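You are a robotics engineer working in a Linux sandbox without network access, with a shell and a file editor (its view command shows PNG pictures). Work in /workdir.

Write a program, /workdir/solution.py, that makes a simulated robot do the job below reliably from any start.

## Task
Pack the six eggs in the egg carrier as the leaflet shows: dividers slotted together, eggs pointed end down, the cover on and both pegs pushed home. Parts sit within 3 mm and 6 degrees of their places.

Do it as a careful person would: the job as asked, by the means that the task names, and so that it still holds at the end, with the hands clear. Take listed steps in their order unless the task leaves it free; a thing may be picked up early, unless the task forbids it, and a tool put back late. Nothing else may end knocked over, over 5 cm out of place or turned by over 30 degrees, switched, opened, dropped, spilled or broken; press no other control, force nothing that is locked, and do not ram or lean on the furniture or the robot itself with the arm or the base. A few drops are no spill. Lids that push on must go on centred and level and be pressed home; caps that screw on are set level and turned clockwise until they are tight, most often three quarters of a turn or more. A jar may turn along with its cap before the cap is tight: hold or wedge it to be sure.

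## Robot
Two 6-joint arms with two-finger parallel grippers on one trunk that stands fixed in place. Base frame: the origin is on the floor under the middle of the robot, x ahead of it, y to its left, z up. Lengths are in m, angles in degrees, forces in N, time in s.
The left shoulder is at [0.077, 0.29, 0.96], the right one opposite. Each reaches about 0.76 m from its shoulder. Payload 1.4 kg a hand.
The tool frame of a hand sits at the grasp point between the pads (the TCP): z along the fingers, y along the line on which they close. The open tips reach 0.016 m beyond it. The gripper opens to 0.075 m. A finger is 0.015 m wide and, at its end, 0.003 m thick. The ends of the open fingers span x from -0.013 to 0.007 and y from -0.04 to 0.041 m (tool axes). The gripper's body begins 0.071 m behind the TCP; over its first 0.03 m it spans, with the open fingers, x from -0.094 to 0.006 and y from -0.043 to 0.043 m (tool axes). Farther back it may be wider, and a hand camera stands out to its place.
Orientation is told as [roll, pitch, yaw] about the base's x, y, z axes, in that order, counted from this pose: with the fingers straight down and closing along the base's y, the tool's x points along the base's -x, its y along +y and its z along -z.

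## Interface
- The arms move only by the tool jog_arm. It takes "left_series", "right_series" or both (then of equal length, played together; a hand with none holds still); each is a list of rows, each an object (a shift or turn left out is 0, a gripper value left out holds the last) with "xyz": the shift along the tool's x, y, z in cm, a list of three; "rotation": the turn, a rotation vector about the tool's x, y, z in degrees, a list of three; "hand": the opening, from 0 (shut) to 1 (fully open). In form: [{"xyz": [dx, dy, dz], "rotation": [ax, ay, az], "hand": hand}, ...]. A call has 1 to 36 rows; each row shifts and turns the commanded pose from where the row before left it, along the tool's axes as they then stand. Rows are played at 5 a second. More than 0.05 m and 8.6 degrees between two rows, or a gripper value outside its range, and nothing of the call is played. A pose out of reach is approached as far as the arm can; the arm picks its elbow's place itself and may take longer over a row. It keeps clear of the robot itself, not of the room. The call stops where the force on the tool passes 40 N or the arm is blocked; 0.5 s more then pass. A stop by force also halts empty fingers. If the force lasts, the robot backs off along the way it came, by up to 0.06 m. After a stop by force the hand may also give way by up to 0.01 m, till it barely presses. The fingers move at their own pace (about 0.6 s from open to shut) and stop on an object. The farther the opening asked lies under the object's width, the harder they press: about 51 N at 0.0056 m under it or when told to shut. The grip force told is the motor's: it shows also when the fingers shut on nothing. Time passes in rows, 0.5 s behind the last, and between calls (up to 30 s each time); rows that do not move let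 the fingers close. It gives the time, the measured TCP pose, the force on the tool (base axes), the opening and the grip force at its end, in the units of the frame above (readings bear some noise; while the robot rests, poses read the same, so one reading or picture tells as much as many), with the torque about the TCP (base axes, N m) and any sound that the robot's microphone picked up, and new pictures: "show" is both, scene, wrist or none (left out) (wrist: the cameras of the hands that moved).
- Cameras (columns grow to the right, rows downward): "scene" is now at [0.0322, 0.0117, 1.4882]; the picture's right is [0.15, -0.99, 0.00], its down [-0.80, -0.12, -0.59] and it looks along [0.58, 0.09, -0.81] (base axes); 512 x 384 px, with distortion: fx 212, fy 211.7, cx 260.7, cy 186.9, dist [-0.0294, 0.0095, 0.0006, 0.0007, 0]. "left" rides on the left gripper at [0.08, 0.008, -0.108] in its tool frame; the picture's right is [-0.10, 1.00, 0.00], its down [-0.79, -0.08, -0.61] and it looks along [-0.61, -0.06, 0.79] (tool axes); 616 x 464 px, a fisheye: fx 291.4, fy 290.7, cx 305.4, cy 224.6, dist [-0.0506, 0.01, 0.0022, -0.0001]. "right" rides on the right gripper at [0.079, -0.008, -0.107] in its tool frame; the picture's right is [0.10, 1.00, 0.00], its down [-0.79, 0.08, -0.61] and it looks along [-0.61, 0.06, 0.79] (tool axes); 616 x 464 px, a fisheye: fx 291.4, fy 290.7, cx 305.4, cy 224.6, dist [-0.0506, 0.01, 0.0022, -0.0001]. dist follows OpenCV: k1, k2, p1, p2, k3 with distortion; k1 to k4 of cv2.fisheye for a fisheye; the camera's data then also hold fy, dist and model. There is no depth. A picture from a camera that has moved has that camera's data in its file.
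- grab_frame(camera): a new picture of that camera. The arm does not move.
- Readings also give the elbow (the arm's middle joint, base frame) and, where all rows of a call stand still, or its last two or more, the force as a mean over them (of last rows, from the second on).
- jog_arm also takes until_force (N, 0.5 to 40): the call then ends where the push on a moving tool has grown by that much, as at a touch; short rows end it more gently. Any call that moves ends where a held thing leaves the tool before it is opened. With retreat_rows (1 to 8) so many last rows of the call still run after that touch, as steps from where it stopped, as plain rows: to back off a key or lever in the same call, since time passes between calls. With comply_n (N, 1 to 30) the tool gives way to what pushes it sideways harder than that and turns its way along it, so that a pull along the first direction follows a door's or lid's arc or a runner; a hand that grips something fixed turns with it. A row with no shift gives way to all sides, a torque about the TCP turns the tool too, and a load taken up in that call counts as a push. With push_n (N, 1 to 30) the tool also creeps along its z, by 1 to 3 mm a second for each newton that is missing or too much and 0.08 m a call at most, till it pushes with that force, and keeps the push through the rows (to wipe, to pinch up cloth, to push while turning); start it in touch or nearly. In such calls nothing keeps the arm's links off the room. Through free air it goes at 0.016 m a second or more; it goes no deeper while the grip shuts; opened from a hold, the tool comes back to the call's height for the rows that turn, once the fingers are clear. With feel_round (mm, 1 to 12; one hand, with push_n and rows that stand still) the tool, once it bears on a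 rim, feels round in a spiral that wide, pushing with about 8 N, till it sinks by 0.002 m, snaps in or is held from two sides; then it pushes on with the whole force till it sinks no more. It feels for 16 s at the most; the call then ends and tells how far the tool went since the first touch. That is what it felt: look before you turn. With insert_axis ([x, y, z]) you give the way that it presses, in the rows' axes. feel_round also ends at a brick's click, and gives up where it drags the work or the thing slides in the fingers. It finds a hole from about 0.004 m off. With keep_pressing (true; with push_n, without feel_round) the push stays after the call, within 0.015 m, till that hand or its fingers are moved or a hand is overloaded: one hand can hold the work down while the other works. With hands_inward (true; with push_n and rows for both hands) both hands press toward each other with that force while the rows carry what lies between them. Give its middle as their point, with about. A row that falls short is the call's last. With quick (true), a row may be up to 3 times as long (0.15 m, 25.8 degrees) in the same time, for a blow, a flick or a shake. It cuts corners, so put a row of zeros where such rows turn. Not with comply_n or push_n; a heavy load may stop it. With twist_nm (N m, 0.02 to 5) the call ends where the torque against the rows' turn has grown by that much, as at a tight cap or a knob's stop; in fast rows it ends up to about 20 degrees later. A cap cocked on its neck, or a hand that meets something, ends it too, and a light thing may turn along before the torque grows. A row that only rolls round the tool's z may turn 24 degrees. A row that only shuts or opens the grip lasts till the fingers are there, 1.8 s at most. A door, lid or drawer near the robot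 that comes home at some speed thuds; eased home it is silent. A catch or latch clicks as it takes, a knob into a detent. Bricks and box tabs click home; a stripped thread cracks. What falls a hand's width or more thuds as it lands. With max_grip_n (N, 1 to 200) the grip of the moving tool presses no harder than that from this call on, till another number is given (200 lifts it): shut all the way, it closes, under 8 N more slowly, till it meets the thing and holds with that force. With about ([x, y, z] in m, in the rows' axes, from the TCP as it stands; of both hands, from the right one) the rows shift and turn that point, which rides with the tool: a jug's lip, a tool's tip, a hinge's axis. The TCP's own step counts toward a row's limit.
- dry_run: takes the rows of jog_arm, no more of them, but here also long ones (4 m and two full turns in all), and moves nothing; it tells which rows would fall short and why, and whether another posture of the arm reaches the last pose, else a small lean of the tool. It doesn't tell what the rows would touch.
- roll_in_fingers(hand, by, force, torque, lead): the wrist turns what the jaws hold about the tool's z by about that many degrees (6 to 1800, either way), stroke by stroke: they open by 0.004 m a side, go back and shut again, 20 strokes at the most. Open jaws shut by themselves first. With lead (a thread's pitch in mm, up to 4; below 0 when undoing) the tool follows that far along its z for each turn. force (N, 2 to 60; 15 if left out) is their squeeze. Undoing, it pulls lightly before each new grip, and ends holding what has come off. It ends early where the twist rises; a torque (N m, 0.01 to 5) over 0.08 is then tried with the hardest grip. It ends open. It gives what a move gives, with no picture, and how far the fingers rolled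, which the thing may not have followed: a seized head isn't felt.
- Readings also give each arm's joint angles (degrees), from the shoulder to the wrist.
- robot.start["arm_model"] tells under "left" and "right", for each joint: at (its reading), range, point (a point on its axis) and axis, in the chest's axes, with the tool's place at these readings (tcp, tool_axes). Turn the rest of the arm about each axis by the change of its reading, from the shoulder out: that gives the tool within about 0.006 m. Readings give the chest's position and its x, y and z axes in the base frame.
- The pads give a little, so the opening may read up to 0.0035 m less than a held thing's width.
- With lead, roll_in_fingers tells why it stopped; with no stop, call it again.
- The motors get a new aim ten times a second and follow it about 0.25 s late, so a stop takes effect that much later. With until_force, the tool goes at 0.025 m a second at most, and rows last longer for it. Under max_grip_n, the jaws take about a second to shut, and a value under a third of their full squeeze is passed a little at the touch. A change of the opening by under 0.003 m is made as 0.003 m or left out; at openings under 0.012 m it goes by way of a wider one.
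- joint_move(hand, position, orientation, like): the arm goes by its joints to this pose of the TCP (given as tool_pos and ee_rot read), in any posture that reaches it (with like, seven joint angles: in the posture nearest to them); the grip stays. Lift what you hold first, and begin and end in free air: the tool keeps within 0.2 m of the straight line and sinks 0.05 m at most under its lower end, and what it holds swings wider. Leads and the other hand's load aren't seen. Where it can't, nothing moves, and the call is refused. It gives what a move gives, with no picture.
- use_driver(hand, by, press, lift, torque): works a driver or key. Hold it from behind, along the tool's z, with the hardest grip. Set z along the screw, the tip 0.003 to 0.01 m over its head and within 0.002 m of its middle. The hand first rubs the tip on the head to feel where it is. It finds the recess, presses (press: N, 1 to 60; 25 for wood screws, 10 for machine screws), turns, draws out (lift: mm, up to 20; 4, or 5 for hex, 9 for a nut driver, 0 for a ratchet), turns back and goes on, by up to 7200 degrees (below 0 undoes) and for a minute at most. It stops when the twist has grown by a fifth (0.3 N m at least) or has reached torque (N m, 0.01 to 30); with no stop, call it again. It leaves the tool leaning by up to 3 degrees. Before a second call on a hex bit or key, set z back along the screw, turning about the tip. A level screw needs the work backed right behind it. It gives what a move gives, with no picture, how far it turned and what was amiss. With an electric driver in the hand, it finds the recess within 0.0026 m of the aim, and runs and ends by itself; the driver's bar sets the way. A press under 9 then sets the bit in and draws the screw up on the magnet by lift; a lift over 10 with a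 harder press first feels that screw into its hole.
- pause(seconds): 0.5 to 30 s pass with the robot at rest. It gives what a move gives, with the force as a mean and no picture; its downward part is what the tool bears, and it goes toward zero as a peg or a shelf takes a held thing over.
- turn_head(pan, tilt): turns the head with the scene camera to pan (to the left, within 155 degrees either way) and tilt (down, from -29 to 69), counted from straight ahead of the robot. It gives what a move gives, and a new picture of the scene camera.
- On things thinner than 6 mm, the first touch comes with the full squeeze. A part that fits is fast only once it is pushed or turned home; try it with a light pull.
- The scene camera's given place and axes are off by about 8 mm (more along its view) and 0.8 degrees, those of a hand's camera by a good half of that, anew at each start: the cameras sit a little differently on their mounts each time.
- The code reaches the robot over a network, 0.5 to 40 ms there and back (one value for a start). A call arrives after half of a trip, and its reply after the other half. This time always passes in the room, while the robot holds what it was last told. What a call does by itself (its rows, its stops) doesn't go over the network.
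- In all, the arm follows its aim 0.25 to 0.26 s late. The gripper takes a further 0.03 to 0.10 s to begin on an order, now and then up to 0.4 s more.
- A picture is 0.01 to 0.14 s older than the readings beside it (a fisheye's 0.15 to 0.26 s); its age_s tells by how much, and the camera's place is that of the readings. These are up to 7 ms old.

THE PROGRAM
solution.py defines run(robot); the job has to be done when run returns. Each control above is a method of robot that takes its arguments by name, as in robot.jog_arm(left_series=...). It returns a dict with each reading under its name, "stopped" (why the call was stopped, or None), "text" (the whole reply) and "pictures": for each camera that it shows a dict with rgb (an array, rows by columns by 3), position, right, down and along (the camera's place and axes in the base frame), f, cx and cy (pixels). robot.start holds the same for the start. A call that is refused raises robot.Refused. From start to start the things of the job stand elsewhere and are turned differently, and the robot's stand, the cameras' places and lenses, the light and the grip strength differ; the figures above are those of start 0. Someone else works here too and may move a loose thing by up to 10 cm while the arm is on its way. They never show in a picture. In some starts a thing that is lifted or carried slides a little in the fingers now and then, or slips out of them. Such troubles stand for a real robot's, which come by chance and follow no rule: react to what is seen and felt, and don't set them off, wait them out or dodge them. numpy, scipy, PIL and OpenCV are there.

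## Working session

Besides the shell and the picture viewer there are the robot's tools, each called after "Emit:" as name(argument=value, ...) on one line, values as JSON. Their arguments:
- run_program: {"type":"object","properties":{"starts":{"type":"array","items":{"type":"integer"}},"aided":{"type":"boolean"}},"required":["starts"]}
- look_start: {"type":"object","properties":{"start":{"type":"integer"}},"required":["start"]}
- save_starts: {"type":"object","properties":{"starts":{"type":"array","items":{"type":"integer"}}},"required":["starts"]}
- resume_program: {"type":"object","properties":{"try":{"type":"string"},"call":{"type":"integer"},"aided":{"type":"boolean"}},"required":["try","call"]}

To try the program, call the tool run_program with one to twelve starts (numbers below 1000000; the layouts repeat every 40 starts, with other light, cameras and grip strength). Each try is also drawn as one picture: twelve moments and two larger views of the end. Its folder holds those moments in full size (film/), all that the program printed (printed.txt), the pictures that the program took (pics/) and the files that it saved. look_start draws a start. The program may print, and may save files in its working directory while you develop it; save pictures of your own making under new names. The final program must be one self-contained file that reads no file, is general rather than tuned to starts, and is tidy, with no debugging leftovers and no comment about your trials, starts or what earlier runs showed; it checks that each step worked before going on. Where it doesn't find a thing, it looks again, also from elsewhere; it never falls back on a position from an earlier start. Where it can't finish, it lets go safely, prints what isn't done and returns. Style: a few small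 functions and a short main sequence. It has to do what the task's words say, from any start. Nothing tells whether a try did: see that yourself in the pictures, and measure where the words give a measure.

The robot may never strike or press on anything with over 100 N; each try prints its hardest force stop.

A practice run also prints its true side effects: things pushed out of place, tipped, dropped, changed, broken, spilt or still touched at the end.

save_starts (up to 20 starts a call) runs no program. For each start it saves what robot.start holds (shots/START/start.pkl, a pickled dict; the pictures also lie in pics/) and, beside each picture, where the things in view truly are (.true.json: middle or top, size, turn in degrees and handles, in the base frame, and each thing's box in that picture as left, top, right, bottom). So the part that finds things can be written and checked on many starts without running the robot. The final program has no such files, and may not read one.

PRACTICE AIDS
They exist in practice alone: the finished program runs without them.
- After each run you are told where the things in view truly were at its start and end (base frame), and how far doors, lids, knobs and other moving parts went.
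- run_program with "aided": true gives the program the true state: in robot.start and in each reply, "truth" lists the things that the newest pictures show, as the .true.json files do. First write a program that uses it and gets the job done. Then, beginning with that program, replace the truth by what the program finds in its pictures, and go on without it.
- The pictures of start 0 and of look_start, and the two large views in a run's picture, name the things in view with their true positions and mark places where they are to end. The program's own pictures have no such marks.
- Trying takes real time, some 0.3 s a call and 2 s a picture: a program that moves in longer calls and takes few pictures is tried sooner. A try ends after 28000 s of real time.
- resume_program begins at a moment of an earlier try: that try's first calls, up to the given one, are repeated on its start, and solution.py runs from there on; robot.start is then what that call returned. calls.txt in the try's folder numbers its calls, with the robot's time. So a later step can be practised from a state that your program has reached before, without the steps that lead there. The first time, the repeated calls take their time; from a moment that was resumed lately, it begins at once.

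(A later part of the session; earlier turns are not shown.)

View /workdir/pics/m.png

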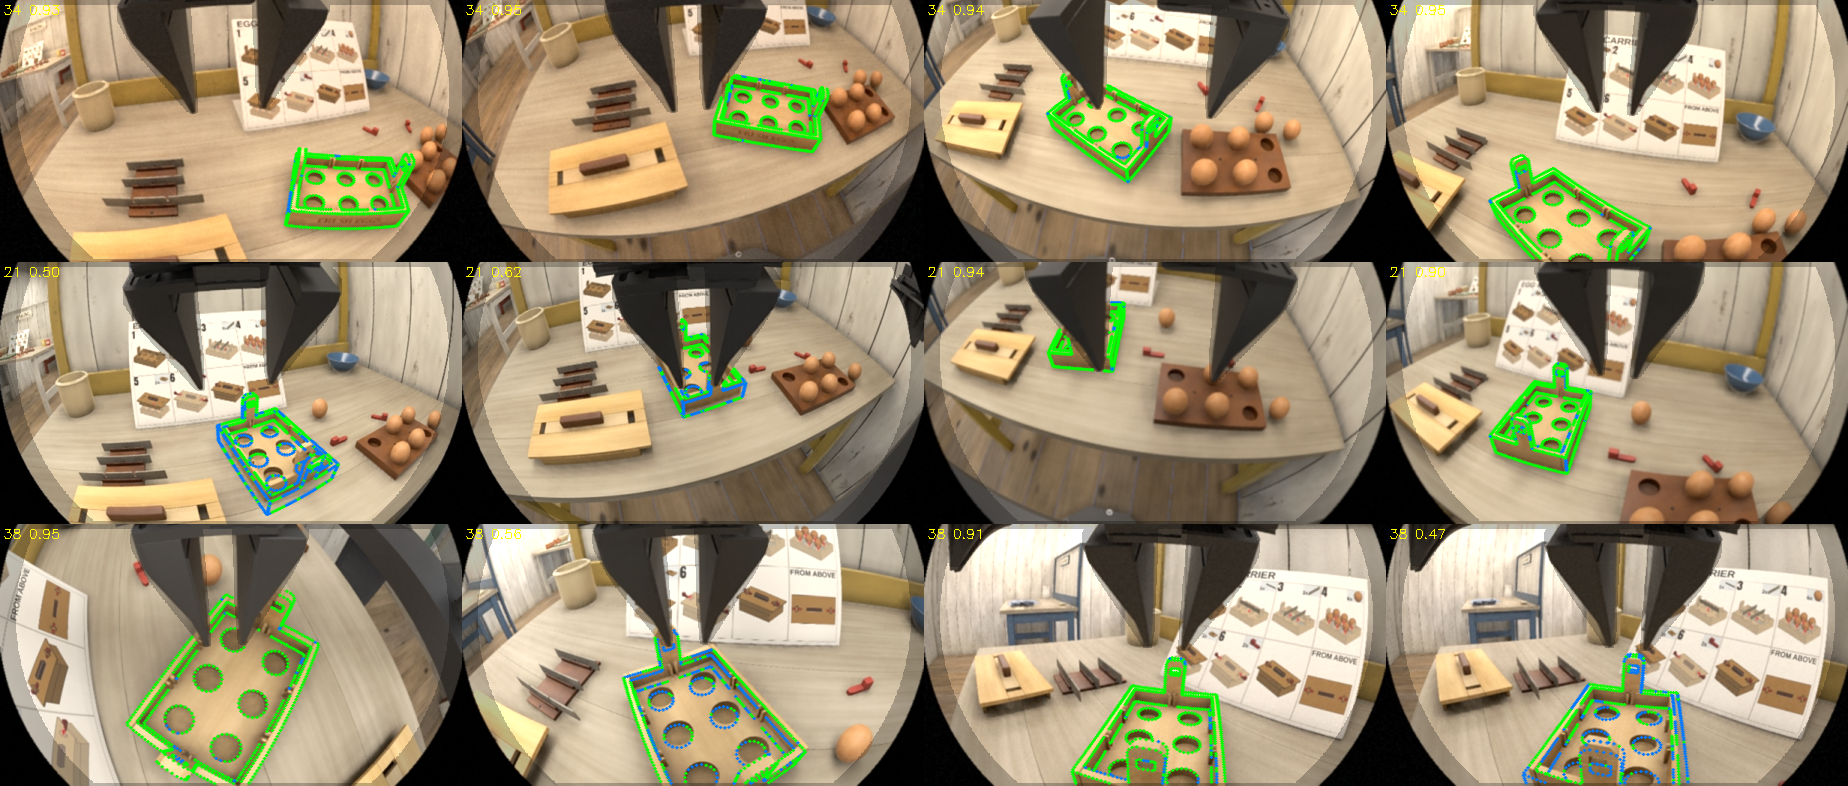

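```bash
cd /workdir && wc -l src/*.py dev/*.py && cat src/10_geometry.py src/20_shapes.py
```

```text
  117 src/10_geometry.py
  158 src/20_shapes.py
  270 src/30_vision.py
  108 src/40_arm.py
  116 src/50_cell.py
   77 src/60_survey.py
   20 dev/an1.py
   40 dev/an2.py
   20 dev/an3.py
   26 dev/col.py
   13 dev/col_survey.py
   39 dev/ex.py
   35 dev/kin.py
   40 dev/lib.py
   64 dev/meas1.py
   62 dev/meas2.py
   69 dev/meas3.py
   23 dev/meas4.py
   55 dev/meas5.py
   31 dev/meas6.py
   18 dev/mont.py
   12 dev/plot.py
   33 dev/rec.py
   14 dev/rect.py
   12 dev/t1.py
   22 dev/t2.py
    9 dev/t3.py
    8 dev/truth.py
   56 dev/vis.py
 1567 total
"""Packs six eggs in the egg carrier: dividers, eggs, cover, pegs.

Lengths are in mm and angles in degrees. A pose is a 4 x 4 matrix in the base frame.
"""
from itertools import product

import cv2
import numpy as np
from scipy.optimize import least_squares
from scipy.spatial.transform import Rotation

TABLE = 740.0


class Failed(Exception):
    """A step that could not be done."""


# ---------------------------------------------------------------- poses

def shift(x=0.0, y=0.0, z=0.0):
    """Pose(s) shifted by x, y, z."""
    offset = np.stack(np.broadcast_arrays(x, y, z), -1)
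    pose = np.tile(np.eye(4), offset.shape[:-1] + (1, 1))
    pose[..., :3, 3] = offset
    return pose


def turn(axis, angle):
    """Pose(s) turned about the axis "x", "y" or "z"."""
    i, j = {"x": (1, 2), "y": (2, 0), "z": (0, 1)}[axis]
    angle = np.radians(angle)
    pose = np.tile(np.eye(4), angle.shape + (1, 1))
    pose[..., i, i] = pose[..., j, j] = np.cos(angle)
    pose[..., j, i], pose[..., i, j] = np.sin(angle), -np.sin(angle)
    return pose


def to_pose(step):
    """Pose of a shift and a rotation vector."""
    pose = shift(*step[:3])
    pose[:3, :3] = Rotation.from_rotvec(step[3:], degrees=True).as_matrix()
    return pose


def to_step(pose):
    """Shift and rotation vector of a pose."""
    return np.r_[pose[:3, 3], Rotation.from_matrix(pose[:3, :3]).as_rotvec(degrees=True)]


def nudged(pose, step):
    """The pose shifted and turned in place by a step that is given in base axes."""
    result = to_pose(np.r_[0, 0, 0, step[3:]]) @ pose
    result[:3, 3] = pose[:3, 3] + step[:3]
    return result


def between(a, b):
    """The step that nudges pose a into pose b."""
    return np.r_[b[:3, 3] - a[:3, 3], to_step(b @ inv(a))[3:]]


def apply(pose, points):
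    """Points carried by pose(s)."""
    return points @ np.swapaxes(pose[..., :3, :3], -1, -2) + pose[..., None, :3, 3]


def heading(pose):
    return np.degrees(np.arctan2(pose[..., 1, 0], pose[..., 0, 0]))


def flat(x, y, yaw=0.0, height=0.0):
    """Pose(s) lying level on the table."""
    return shift(x, y, TABLE + height) @ turn("z", yaw)


inv, norm = np.linalg.inv, np.linalg.norm
DOWN = turn("y", 180.0)


# ---------------------------------------------------------------- kinematics

SHOULDER = {"left": np.array([60.0, 300.0, 960.0]), "right": np.array([60.0, -300.0, 960.0])}
UPPER_ARM, FOREARM, WRIST, TOOL = 264.0, (245.0, 60.0), 74.0, shift(44.0, 0.0, 166.5)


def links(side, q):
    """Poses of the elbow, the wrist and the tool for joints q = (pan, shoulder, elbow, pitch, roll, spin)."""
    pan, shoulder, elbow, pitch, roll, spin = np.moveaxis(q, -1, 0)
    a = shift(*SHOULDER[side]) @ turn("z", pan) @ shift(20.0) @ turn("y", shoulder) @ shift(z=UPPER_ARM)
    b = a @ turn("y", elbow - 90) @ shift(FOREARM[0], 0.0, FOREARM[1])
    c = b @ turn("y", pitch - 90) @ shift(z=-WRIST) @ turn("x", roll) @ turn("z", spin) @ DOWN @ TOOL
    return a, b, c


def forward(side, q):
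    return links(side, q)[2]


def inverse(side, tool):
    """Joints for tool pose(s), and the reach that is left (below 0: too far, the arm stops short)."""
    wrist = tool @ inv(DOWN @ TOOL)
    x, y, z = np.moveaxis(wrist[..., :3, 3] - SHOULDER[side], -1, 0)
    pan = np.degrees(np.arctan2(y, x))
    local = turn("z", -pan) @ wrist
    lean = np.arctan2(local[..., 0, 2], local[..., 2, 2])
    roll = np.arcsin(np.clip(-local[..., 1, 2], -1, 1))
    spin = np.arctan2(local[..., 1, 0], local[..., 1, 1])
    out, up = np.hypot(x, y) - 20 + WRIST * np.sin(lean), z + WRIST * np.cos(lean)
    fore, crank = np.hypot(*FOREARM), np.arctan2(*FOREARM[::-1])
    spare = UPPER_ARM + fore - np.hypot(out, up)
    span = np.minimum(np.hypot(out, up), UPPER_ARM + fore - 3)
    bend = np.arccos(np.clip((span ** 2 - UPPER_ARM ** 2 - fore ** 2) / (2 * UPPER_ARM * fore), -1, 1))
    shoulder = np.arccos(np.clip(up / span, -1, 1)) - np.arctan2(fore * np.sin(bend), UPPER_ARM + fore * np.cos(bend))
    elbow = bend + crank
    angles = np.degrees([shoulder, elbow, lean + np.pi - shoulder - elbow, roll, spin])
    return np.stack([pan, *angles], -1), spare


# ---------------------------------------------------------------- shapes

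# Mean and spread of (log red/green, log green/blue, log green), relative to the table top.
COLOURS = {
    "wood": ((0.14, 0.26, -0.3), (0.065, 0.11, 0.9)),
    "egg": ((0.29, 0.27, -0.4), (0.07, 0.10, 0.7)),
    "red": ((0.75, 0.0, -1.0), (0.25, 0.20, 1.0)),
    "brown": ((0.27, 0.04, -1.0), (0.12, 0.11, 0.6)),
    "dark": ((0.05, -0.04, -1.1), (0.30, 0.14, 0.55)),
}


def along(line, spacing):
    """Evenly spaced points on a polyline, and its direction at each."""
    points, directions = [], []
    for a, b in zip(np.array(line[:-1], float), np.array(line[1:], float)):
        count = max(1, round(norm(b - a) / spacing))
        points.append(a + (np.arange(count)[:, None] + 0.5) / count * (b - a))
        directions.append(np.tile((b - a) / norm(b - a), (count, 1)))
    return np.concatenate(points), np.concatenate(directions)


def mirrored(items, signs=((1, 1), (1, -1), (-1, 1), (-1, -1))):
    """Polylines or boxes (pairs of corners) together with their mirror images in x and y."""
    return [np.array(item, float) * (sx, sy, 1) for item in items for sx, sy in signs]


def circle(x, y, z, radius):
    return [(x + radius * np.cos(a), y + radius * np.sin(a), z) for a in np.linspace(0, 2 * np.pi, 21)]


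def block(x, y, bottom, top):
    """The edges of one quarter of a centred box."""
    return [[(0, y, z), (x, y, z), (x, 0, z)] for z in (bottom, top)] + [[(x, y, bottom), (x, y, top)]]


class Shape:
    """A part's edges, and boxes that fill it. The origin is the middle of its underside."""

    rounding = 0.0

    def __init__(self, colour, lines, boxes, spacing=4.0, symmetry=180):
        self.colour, self.lines, self.symmetry = colour, lines, symmetry
        self.points, self.directions = map(np.concatenate, zip(*(along(line, spacing) for line in lines)))
        self.boxes = np.unique(np.sort(np.array(boxes, float), axis=1), axis=0)
        self.middle = (self.points.min(0) + self.points.max(0)) / 2
        self.radius = norm(self.points[:, :2], axis=1).max()

    def edges(self, eye):
        return self.points, self.directions


class EggShape:
    """An egg standing on its pointed end; its only edge is its outline."""

    colour, symmetry, rounding, radius, middle = "egg", 0, 21.5, 21.5, np.array([0.0, 0.0, 29.0])
    boxes = np.array([[(0.0, 0.0, 23.0), (0.0, 0.0, 34.5)]])

    def __init__(self):
        polar, around = np.arccos(np.linspace(-0.999, 0.999, 3000)), np.arange(3000) * np.pi * (3 - 5 ** 0.5)
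        self.points = self.surface(polar, around)
        normals = np.cross(self.surface(polar, around + 1e-4) - self.points,
                           self.surface(polar + 1e-4, around) - self.points)
        self.normals = normals / norm(normals, axis=1, keepdims=True)

    @staticmethod
    def surface(polar, around):
        radius = 21.45 * np.sin(polar) ** 0.87 * (1 - 0.08 * np.cos(polar))
        return np.stack([radius * np.cos(around), radius * np.sin(around), 28 * (1 - np.cos(polar))], -1)

    def edges(self, eye):
        rays = (self.points - eye) / norm(self.points - eye, axis=1, keepdims=True)
        grazing = np.abs((rays * self.normals).sum(1)) < 0.03
        return self.points[grazing], np.cross(self.normals[grazing], rays[grazing])


def divider_shape(half):
    return Shape("dark", mirrored(block(half, 1.5, 0, 23.5)), [((-half, -1.5, 0), (half, 1.5, 23.5))], 3.0)


def rack_shape(slots):
    """The rack with the dividers that still stand in the given slots."""
    lines, boxes = mirrored(block(45, 70, 0, 8)), [((-45, -70, 0), (45, 70, 8))]
    for index, (shape, place) in enumerate(RACK_SLOTS):
        y = place[1, 3]
        lines += [[(-45, y + side, 17), (45, y + side, 17)] for side in (-5.5, 5.5)]
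        boxes += [((-45, y - 5.5, 0), (45, y + 5.5, 17))]
        if index in slots:
            lines += [apply(place, line) for line in shape.lines]
            boxes += list(apply(place, shape.boxes))
    return Shape("dark", lines, boxes, symmetry=360)


CUPS = [(x, y) for x in (-62, 0, 62) for y in (-31, 31)]
CARRIER = Shape(
    "wood",
    mirrored([[(0, 70, 44), (103, 70, 44), (103, 14, 44)], [(0, 70, 0), (103, 70, 0), (103, 0, 0)],
              [(103, 70, 0), (103, 70, 44)], [(0, 62, 44), (24, 62, 44)], [(38, 62, 44), (93, 62, 44), (93, 14, 44)],
              [(0, 62, 20), (24, 62, 20)], [(38, 62, 20), (93, 62, 20), (93, 8, 20)]]
             + [[(x, 14, 44), (x, 14, 96), (x, 9, 102), (x, 0, 102)] for x in (93, 103)]
             + [[(x, 0, 77.3), (x, 7, 77.3), (x, 7, 88.4), (x, 0, 88.4)] for x in (93, 103)])
    + [circle(x, y, 20, 17) for x, y in CUPS],
    mirrored([((-103, -70, 0), (103, 70, 20)), ((-103, 62, 0), (103, 70, 44)), ((93, -70, 0), (103, 70, 44)),
              ((93, -14, 0), (103, 14, 77.3)), ((93, 7, 0), (103, 14, 96)), ((93, -9, 88.4), (103, 9, 102))]))
COVER = Shape(
    "wood",
    mirrored(block(126, 70, 27, 34) + block(45, 8, 34, 56)
             + [[(91.5, 0, 34), (91.5, 15.5, 34), (104.5, 15.5, 34), (104.5, 0, 34)],
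                [(0, 70, 0), (103, 70, 0), (103, 70, 27)]]),
    mirrored([((-126, -70, 27), (126, 70, 34)), ((-45, -8, 34), (45, 8, 56)), ((-103, 62, 0), (103, 70, 27))]))
PEG = Shape(
    "red",
    mirrored([[(-24.6, 0, z), (-24.6, 6.6, z), (-7.4, 6.6, z), (-7.4, 0, z)] for z in (0.4, 19.6)]
             + [[(x, 6.6, 0), (x, 6.6, 20)] for x in (-24.6, -7.4)]
             + [[(-7, 6, z), (18, 6, z), (25, 3.5, z), (25, 0, z)] for z in (0, 7)], ((1, 1), (1, -1))),
    [((-24.6, -6.6, 0.4), (-7.4, 6.6, 19.6)), ((-7, -6, 0), (18, 6, 7)), ((18, -3.5, 0), (25, 3.5, 7))], 2.0, 360)
TRAY = Shape("brown", mirrored(block(112, 75, 0, 18)), [((-112, -75, 0), (112, 75, 18))])
EGG, LONG, SHORT = EggShape(), divider_shape(92), divider_shape(61)
RACK_SLOTS = [(LONG, shift(0, -50, 8)), (SHORT, shift(0, 0, 8)), (SHORT, shift(0, 50, 8))]

# A finger's outer front edge and inner rear edge in the tool frame, with y counted from its pad.
FINGER_FRONT = [(6, 3.1, 14.5), (6, 5.4, 2), (6, 7.6, -11), (6, 14.7, -28), (6, 21.4, -44)]
FINGER_REAR = [(-7.1, 0.3, 14.5), (-15.4, 0.2, 5), (-24.6, 0.6, -5), (-33.6, 1.3, -15), (-42.7, 1.9, -25)]
FINGER = np.concatenate([along(line, 5)[0] for line in (
    FINGER_FRONT + [(6, 25, -65), (-50, 22, -68)], FINGER_REAR + [(-80, 3, -68)],
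    [(6, 0, -65), (6, 0, 15.6)], [(8, 1.5, 15.6), (-8.5, 1.5, 15.6)])])


def finger(points, width, sign):
    return (np.asarray(points, float) + (0, width / 2, 0)) * (1, sign, 1)


class Thing:
    """A part on the table, or in a hand."""

    def __init__(self, name, shape, pose):
        self.name, self.shape, self.pose = name, shape, pose

    @property
    def middle(self):
        return apply(self.pose, self.shape.middle[None])[0]

    def distance(self, points):
        """How far each point is from the part."""
        local = apply(inv(self.pose), points)[..., None, :]
        outside = np.maximum(self.shape.boxes[:, 0] - local, local - self.shape.boxes[:, 1])
        return (norm(np.maximum(outside, 0), axis=-1) + np.minimum(outside.max(-1), 0)).min(-1) - self.shape.rounding

    def hides(self, points, eye):
        """Which points cannot be seen from the eye for this part."""
        local, eye = apply(inv(self.pose), points)[:, None], apply(inv(self.pose), eye[None])
        grow = 0.95 * self.shape.rounding - 0.2
        near = (self.shape.boxes[:, 0] - grow - local) / (eye - local + 1e-9)
        far = (self.shape.boxes[:, 1] + grow - local) / (eye - local + 1e-9)
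        enter, leave = np.minimum(near, far).max(2), np.maximum(near, far).min(2)
        return ((enter < leave) & (leave > 0) & (enter < 1)).any(1)
```

```bash
cd /workdir && cat src/30_vision.py src/40_arm.py
```

```text
# ---------------------------------------------------------------- vision

class View:
    """A picture of a hand's camera, with the arm's readings at that moment."""

    def __init__(self, arm, picture, other=None):
        self.arm, self.joints, self.width = arm, arm.joints, arm.width
        self.rgb = cv2.GaussianBlur(picture["rgb"].astype(np.float32), (0, 0), 0.7)
        self.focal, self.centre = np.array([picture["f"], picture["fy"]]), np.array([picture["cx"], picture["cy"]])
        self.lens, self.other = picture["dist"], other and (other, other.joints, other.width)
        self.refresh()

    def refresh(self):
        """Takes up the arm's present calibration, and masks the grippers out."""
        self.pose, self.maps = self.arm.tool_at(self.joints) @ self.arm.mount, {}
        free = np.zeros(self.rgb.shape[:2], np.uint8)
        cv2.circle(free, tuple(self.centre.astype(int).tolist()), 292, 1, -1)
        free[345:] = 0
        for arm, joints, width in filter(None, [(self.arm, self.joints, self.width), self.other]):
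            parts = [finger(FINGER, width, sign) for sign in (1, -1)] + ([] if arm is self.arm else HOUSINGS)
            for part in parts:
                points = apply(arm.tool_at(joints), part)
                if apply(inv(self.pose), points)[:, 2].min() > 5:
                    cv2.fillConvexPoly(free, cv2.convexHull(self.project(points).round().astype(np.int32)), 0)
        self.free = cv2.erode(free, np.ones((7, 7), np.uint8), borderValue=0)

    @property
    def eye(self):
        return self.pose[:3, 3]

    def project(self, points):
        local = (points - self.eye) @ self.pose[:3, :3]
        off = np.hypot(local[..., 0], local[..., 1]) + 1e-9
        angle = np.minimum(np.arctan2(off, local[..., 2]), 1.6)
        bent = angle * np.polyval([*self.lens[::-1], 1.0], angle ** 2)
        return self.centre + self.focal * local[..., :2] * (bent / off)[..., None]

    @staticmethod
    def at(image, pixels):
        """Nearest pixel values; the image may be a stack whose layer is the third coordinate."""
        u = np.clip(pixels[..., 0] + 0.5, 0, image.shape[-1] - 1).astype(int)
        v = np.clip(pixels[..., 1] + 0.5, 0, image.shape[-2] - 1).astype(int)
        return image[v, u] if image.ndim == 2 else image[pixels[..., 2].astype(int), v, u]

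    def colour(self, name):
        """How well each pixel matches a colour, from 0 to 1."""
        if name not in self.maps:
            mean, spread = COLOURS[name]
            off = (tint(cv2.blur(self.rgb, (2, 2))) - tint(self.arm.white) - mean) / spread
            self.maps[name] = np.exp(-0.5 * (off ** 2).sum(2) ** 2 / 4).astype(np.float32) * self.free
        return self.maps[name]

    def nearness(self):
        """For each of twelve directions, how near each pixel is to an edge that runs that way."""
        if "edges" not in self.maps:
            gx, gy = (cv2.Sobel(self.rgb / self.arm.white, cv2.CV_32F, i, 1 - i) / 8 for i in (1, 0))
            xx, xy, yy = (gx * gx).sum(2), (gx * gy).sum(2), (gy * gy).sum(2)
            angle, size = np.arctan2(2 * xy, xx - yy) / 2, np.sqrt((xx + yy + np.hypot(xx - yy, 2 * xy)) / 2)
            parts = [(2000 * size * f(angle)).astype(np.int16) for f in (np.cos, np.sin)]
            edges = (cv2.Canny(*parts, 45, 80, L2gradient=True) > 0) & (self.free > 0)
            layers = [~(edges & (np.abs(np.sin(angle - k * np.pi / 12)) < 0.3)) for k in range(12)]
            distance = np.array([cv2.distanceTransform(m.astype(np.uint8), cv2.DIST_L2, 3) for m in layers])
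            self.maps["edges"] = 1 / (1 + np.minimum(distance, 50) ** 2 / 5)
        return self.maps["edges"]

    def normals(self, points, directions):
        run = self.project(points + 0.1 * directions) - self.project(points)
        return run[:, ::-1] * (-1, 1) / (norm(run, axis=1, keepdims=True) + 1e-9)

    def find_edges(self, pixels, normals, window, dark_to_light=False):
        """The distance along each normal to the likeliest edge within the window; nan where there is none."""
        steps = np.arange(-window - 1, window + 1.01, 0.5)
        grid = pixels[:, None] + steps[:, None] * normals[:, None]
        sideways = (normals[:, ::-1] * (-1, 1))[:, None]
        profile = sum(cv2.remap(self.rgb, (grid + k * sideways).astype(np.float32), None, cv2.INTER_LINEAR)
                      for k in (-1.2, 0, 1.2)) / (3 * self.arm.white)
        rise = profile[:, 2:] - profile[:, :-2]
        slope = rise.mean(2) if dark_to_light else norm(rise, axis=2)
        strength = slope / (profile[:, 2:] + profile[:, :-2]).mean(2) if dark_to_light else np.minimum(slope, 0.2)
        peak = (slope[:, 1:-1] >= slope[:, 2:]) & (slope[:, 1:-1] > slope[:, :-2])
        merit = peak * strength[:, 1:-1] * np.exp(-(steps[2:-2] / window) ** 2 * (0.5 if dark_to_light else 1))
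        rows, best = np.arange(len(pixels)), merit.argmax(1) + 1
        before, top, after = slope[rows, best - 1], slope[rows, best], slope[rows, best + 1]
        offset = steps[best + 1] + 0.25 * (before - after) / np.minimum(before - 2 * top + after, -1e-6)
        return np.where((merit.max(1) > 0) & (strength[rows, best] > 0.035), offset, np.nan)

    def outline(self, thing, others=(), masked=True):
        """The points on a thing's edges that this view can see, and the edges' directions."""
        points, directions = thing.shape.edges(apply(inv(thing.pose), self.eye[None])[0])
        points, directions = apply(thing.pose, points), directions @ thing.pose[:3, :3].T
        seen = self.at(self.free, self.project(points)) > 0 if masked else np.ones(len(points), bool)
        for body in ([] if thing.shape is EGG else [thing]) + [o for o in others if o is not thing]:
            seen[seen] = ~body.hides(points[seen], self.eye)
        return points[seen], directions[seen]

    def agreement(self, thing, others=()):
        """How much of a thing's outline and colour this view shows where it should be, from 0 to 1."""
        points, directions = self.outline(thing, others)
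        if len(points) < 15:
            return 0.0
        hits = np.abs(self.find_edges(self.project(points), self.normals(points, directions), 2)) < 1.1
        inside = self.project(0.7 * points + 0.3 * thing.middle)
        colour = self.at(self.colour(thing.shape.colour), inside).sum() / (self.at(self.free, inside).sum() + 3)
        return hits.sum() / (len(points) + 5) * min(1.0, 0.3 + 1.4 * colour)


def tint(rgb):
    red, green, blue = np.moveaxis(np.log(rgb + 8), -1, 0)
    return np.stack([red - green, green - blue, green], -1)


def fit(views, freedom, others=()):
    """Moves things and views till the things' edges match the pictures.

    freedom maps each of them that may move to a frame, and to how far it may shift and turn in that frame.
    """
    bodies = list(freedom)
    starts = [body.pose for body in bodies]
    stiffness = np.concatenate([freedom[body][1] for body in bodies]) ** -2.0
    moves = np.zeros(6 * len(bodies))
    for window in (5, 4, 3, 3, 2, 2):
        slopes, offsets = [np.zeros((0, len(moves)))], [np.zeros(0)]
        for view, thing in product(views, [body for body in bodies if isinstance(body, Thing)]):
            points, directions = view.outline(thing, others)
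            if len(points) == 0:
                continue
            pixels, normals = view.project(points), view.normals(points, directions)
            offset = view.find_edges(pixels, normals, window)
            pull = np.stack([((view.project(points + 0.1 * e) - pixels) * normals).sum(1) * 10 for e in np.eye(3)], 1)
            slope = np.zeros((len(points), len(bodies), 6))
            for body, sign in ((thing, 1), (view, -1)):
                if body in freedom:
                    frame = freedom[body][0]
                    lever, force = apply(inv(frame), points), sign * pull @ frame[:3, :3]
                    slope[:, bodies.index(body)] = np.c_[force, np.radians(np.cross(lever, force))]
            slopes.append(slope.reshape(len(points), -1)[np.isfinite(offset)])
            offsets.append(offset[np.isfinite(offset)])
        slope, offset, step = np.concatenate(slopes), np.concatenate(offsets), np.zeros(len(moves))
        for scale in (window, window / 2, window / 4, window / 4):
            weighted = slope.T * 0.7 / (1 + ((offset - slope @ step) / scale) ** 2)
            step = np.linalg.solve(weighted @ slope + np.diag(stiffness), weighted @ offset - stiffness * moves)
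        moves += step
        for body, start, move in zip(bodies, starts, moves.reshape(-1, 6)):
            frame = freedom[body][0]
            body.pose = frame @ to_pose(move) @ inv(frame) @ start


def search(view, thing, frame, reach, angle, others=()):
    """The likeliest poses of a thing that is shifted by up to reach and turned by up to angle in the frame's plane."""
    step = max(2.2 * norm(thing.middle - view.eye) / view.focal[0], reach / 14)
    grid = np.mgrid[-reach:reach + step / 2:step, -reach:reach + step / 2:step].reshape(2, -1).T
    grid = grid[norm(grid, axis=1) <= reach + step] @ frame[:3, :2].T
    count = int(np.radians(angle) * thing.shape.radius / step / 1.3 + 0.5)
    found = []
    for turned in np.linspace(-angle, angle, 2 * count + 1) if count else [0.0]:
        trial = Thing(thing.name, thing.shape, frame @ turn("z", turned) @ inv(frame) @ thing.pose)
        points, directions = view.outline(trial, [o for o in others if o is not thing], masked=False)
        if len(points) < 8:
            continue
        some = np.linspace(0, len(points) - 1, min(len(points), 130)).astype(int)
        points, normals = points[some], view.normals(points[some], directions[some])
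        layer = np.round(np.arctan2(normals[:, 1], normals[:, 0]) * 12 / np.pi) % 12
        pixels = view.project(points + grid[:, None])
        free = view.at(view.free, pixels)
        near = view.at(view.nearness(), np.dstack([pixels, np.broadcast_to(layer, free.shape)])) * free
        colour = view.at(view.colour(thing.shape.colour), view.project(
            0.7 * points[::4] + 0.3 * trial.middle + grid[:, None]))
        score = (near.sum(1) + 2 * colour.sum(1)) / (free.sum(1) + 0.25 * len(points))
        found.append((score.max(), shift(*grid[score.argmax()]) @ trial.pose))
    scores = np.array([0] + [score for score, _ in found] + [0])
    peaks = [found[i] for i in np.flatnonzero((scores[1:-1] >= scores[:-2]) & (scores[1:-1] > scores[2:]))]
    return [pose for _, pose in sorted(peaks, key=lambda peak: -peak[0])[:3]]


def locate(view, thing, reach, angle, others=(), slack=(1.5, 0.4), frame=None):
    """Sets a thing's pose to where the view shows it, and returns how well that agrees.

    It is sought in the frame's plane (its own, if none is given), which it may leave by the slack (mm, degrees).
    """
    start = thing.pose
    best = (0.0, start)
    angle = min(angle, thing.shape.symmetry / 2)
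    for pose in search(view, thing, start if frame is None else frame, reach, angle, others):
        thing.pose = pose
        spread = np.array([4, 4, slack[0], slack[1], slack[1], 4 if angle else slack[1]])
        fit([view], {thing: (pose if frame is None else frame, spread)}, others)
        best = max(best, (view.agreement(thing, others), thing.pose), key=lambda option: option[0])
    thing.pose = best[1]
    return best[0]


def spots(views, shape, size):
    """Places on the table that have a shape's colour over about that size, the best first."""
    x, y = np.mgrid[140:800:3.0, -620:700:3.0]
    places = np.stack([x, y, np.full_like(x, TABLE + shape.middle[2])], -1)
    total, weight = 0, 1e-3
    for view in views:
        pixels, nearness = view.project(places), (300 / norm(places - view.eye, axis=-1)) ** 2
        total = total + view.at(view.colour(shape.colour), pixels) * nearness
        weight = weight + view.at(view.free, pixels) * nearness
    score = cv2.GaussianBlur(total / weight, (0, 0), size / 12)
    peaks = (score == cv2.dilate(score, np.ones((int(size / 4) * 2 + 1,) * 2))) & (score > 0.2)
    return places[peaks][np.argsort(-score[peaks])][:, :2]


# ---------------------------------------------------------------- calibration

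def measure_table_colour(views):
    """The colour of the table top: the commonest among the lighter half of what lies on it."""
    x, y = np.mgrid[300:560:5.0, -400:500:5.0]
    samples = []
    for view in views:
        pixels = view.project(np.stack([x, y, np.full_like(x, TABLE)], -1))
        u, v = pixels[view.at(view.free, pixels) > 0].round().astype(int).T
        samples.append(view.rgb[v, u])
    samples = np.concatenate(samples)
    samples = samples[samples[:, 2] > np.percentile(samples[:, 2], 45)]
    return np.median(samples, 0).astype(np.float32)


def fit_mount(arm, views):
    """Finds how the camera sits on the hand from the fingers' outlines."""
    nominal, spread, move = arm.mount, np.array([4.4, 2.5, 4.7, 0.4, 0.4, 0.4]), np.zeros(6)

    def project(view, move, points):
        view.pose = shift(*move[:3]) @ nominal @ to_pose(np.r_[0, 0, 0, move[3:]])
        return view.project(points)

    for window in (24, 20, 14, 10, 7, 5, 4, 3, 2, 2):
        matches = []
        for view, sign in product(views, (1, -1)):
            tip = [(6.2, 0.8, 15.6), (6.2, 2.2, 15.6)]
            lines = [(FINGER_FRONT, (0, sign, 0)), (tip, (0, 0, 1)), (FINGER_REAR, (0, -sign, 0))]
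            for line, outward in lines[:3 if view.width > 35 else 2]:
                points, directions = along(finger(line, view.width, sign), 0.4 if line is tip else 2)
                pixels, normals = project(view, move, points), view.normals(points, directions)
                normals *= np.sign(((view.project(points + 0.1 * np.array(outward)) - pixels) * normals).sum(1))[:, None]
                offset = view.find_edges(pixels, normals, window, dark_to_light=True)
                good = np.isfinite(offset)
                matches.append((view, points[good], (pixels + offset[:, None] * normals)[good], normals[good]))

        def misfit(move):
            errors = np.concatenate([((project(v, move, p) - seen) * n).sum(1) for v, p, seen, n in matches])
            return np.r_[np.sign(errors) * np.sqrt(np.log1p((4 * errors / window) ** 2)) / 2, move / spread]

        move = least_squares(misfit, move, max_nfev=8).x
    arm.mount = shift(*move[:3]) @ nominal @ to_pose(np.r_[0, 0, 0, move[3:]])


def fit_offsets(arms, sightings):
    """Finds the joints' offsets from views of the carrier, given with its pose as each camera saw it.

    Returns the carrier's pose and each view's misfit.
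    """
    def misfits(x):
        errors = []
        for view, seen in sightings:
            offsets = x[3:].reshape(-1, 6)[arms.index(view.arm)]
            tool = flat(*x[:3]) @ inv(seen) @ inv(view.arm.mount)
            errors.append(between(forward(view.arm.side, view.joints + offsets), tool) / (1, 1, 1, 0.25, 0.25, 0.25))
        return np.array(errors)

    first = sightings[0][0].pose @ sightings[0][1]
    x = np.r_[first[:2, 3], heading(first), np.concatenate([arm.offsets for arm in arms])]
    x = least_squares(lambda x: np.r_[misfits(x).ravel(), x[3:] / 3], x, loss="soft_l1", f_scale=1.5).x
    for arm, offsets in zip(arms, x[3:].reshape(-1, 6)):
        arm.offsets = offsets
    return flat(*x[:3]), norm(misfits(x), axis=1)


# ---------------------------------------------------------------- arms

def corners(low, high, counts):
    return np.array(list(product(*(np.linspace(a, b, n) for a, b, n in zip(low, high, counts)))))


# The gripper's body, the wrist behind it and the camera, in the tool frame.
HOUSINGS = [corners((-94, -43, -101), (6, 43, -71), (5, 5, 2)), corners((-80, -36, -230), (-8, 36, -110), (2, 2, 4)),
            corners((45, -26, -140), (104, 26, -92), (3, 3, 3))]
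LIMITS = np.array([(-140, -85, 18, -86, -80, -114), (140, 115, 172, 86, 80, 114)], float)


class Arm:
    """One arm. Its motors' readings plus the offsets give the true tool pose."""

    def __init__(self, robot, side):
        self.robot, self.side, self.sign = robot, side, 1 if side == "left" else -1
        self.offsets, self.white, self.lag = np.zeros(6), None, np.zeros(6)
        self.held, self.grip = None, None
        g = self.sign
        self.mount = shift(80, 7.9 * g, -107.4)
        self.mount[:3, :3] = Rotation.from_matrix(
            [[-0.0976 * g, -0.7871, -0.6091], [0.9952, -0.0772 * g, -0.0598 * g], [0, -0.612, 0.7908]]).as_matrix()
        self.read(robot.start)
        self.command = forward(side, self.joints)

    def read(self, reply):
        pose = shift(*np.array(reply[self.side + "_tool_pos"]) * 1000)
        pose[:3, :3] = Rotation.from_euler("xyz", reply[self.side + "_ee_rot"], degrees=True).as_matrix()
        self.joints = inverse(self.side, pose @ DOWN)[0]
        self.width = reply[self.side + "_width"] * 1000
        self.force = np.array(reply[self.side + "_force"])
        if self.held:
            self.held.pose = self.tool @ self.grip

    def tool_at(self, joints):
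        return forward(self.side, joints + self.offsets)

    @property
    def tool(self):
        return self.tool_at(self.joints)

    def play(self, path, opening=None, **options):
        """Plays a list of true joint angles, one to a row; the opening is in mm."""
        rows = []
        for joints in path:
            aim = nudged(forward(self.side, np.clip(joints - self.offsets, *LIMITS)), self.lag)
            way = between(self.command, aim)
            count = int(max(norm(way[:3]) / 45, norm(way[3:]) / 8)) + 1
            for _ in range(count):
                step = to_step(inv(self.command) @ nudged(self.command, way / count))
                self.command = nudged(self.command, way / count)
                rows.append({"xyz": (step[:3] / 10).tolist(), "rotation": step[3:].tolist()})
        rows = rows or [{} for _ in range(5)]
        if opening is not None:
            rows[0]["hand"] = float(np.clip(opening / 75, 0, 1))
        for first in range(0, len(rows), 36):
            reply = self.robot.jog_arm(**{self.side + "_series": rows[first:first + 36]}, **options)
            self.read(reply)
            if reply["stopped"]:
                self.command, self.lag = forward(self.side, self.joints), np.zeros(6)
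                raise Failed(f"the {self.side} arm was stopped: {reply['stopped']}")

    def correct(self, goal, gain, most=14.0):
        """Adds the present error to the lead that the command keeps on the soft joints."""
        limit = np.array([most, most, most, 2.5, 2.5, 2.5])
        self.lag = np.clip(self.lag + gain * between(self.tool, goal), -limit, limit)

    def slide(self, goal, step=5.0, within=0.8, tries=6):
        """Moves the tool straight to the goal, correcting as it goes. Returns the distance that is left."""
        start = self.tool
        way = between(start, goal)
        count = int(max(norm(way[:3]), 2 * norm(way[3:])) / step) + 1
        for i in range(1, count + tries + 1):
            aim = nudged(start, way * min(i / count, 1))
            self.play([inverse(self.side, aim)[0]])
            error = between(self.tool, aim)
            if i >= count and (norm(error * (1, 1, 0.7, 1.5, 1.5, 1)) < within or i == count + tries):
                return norm(error[:3])
            self.correct(aim, 0.7)

    def open(self, opening):
        self.held = None
        self.play([], opening)

    def shut(self, force):
        self.play([], 0, max_grip_n=force)
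        self.play([])

    def hold(self, thing):
        """Notes where a thing now sits in the hand."""
        self.held, self.grip = thing, inv(self.tool) @ thing.pose

    def strain(self, tools):
        """What it costs to take up each tool pose; 1000 or more if it is out of reach."""
        joints, spare = inverse(self.side, tools)
        room = np.minimum(joints - self.offsets - LIMITS[0], LIMITS[1] - joints + self.offsets).min(-1)
        return 30 / np.maximum(spare - 3, 0.01) + 12 / np.maximum(room, 0.01)

    def spheres(self, tools):
        """Centres and radii of spheres that enclose the hand and the forearm."""
        elbow, wrist, _ = (link[..., None, :3, 3] for link in links(self.side, inverse(self.side, tools)[0]))
        forearm = elbow + (wrist - elbow) * np.array([0, 0.35, 0.7, 1])[:, None]
        hand = apply(tools, np.array([(-4, 0, 0), (-15, 25, -50), (-15, -25, -50), (-55, 0, -80), (-44, 0, -165),
                                      (75, 0, -115), (15, 0, -110)], float))
        return np.concatenate([hand, forearm], -2), np.array([32, 40, 40, 58, 55, 36, 35, 55, 50, 50, 55])
```

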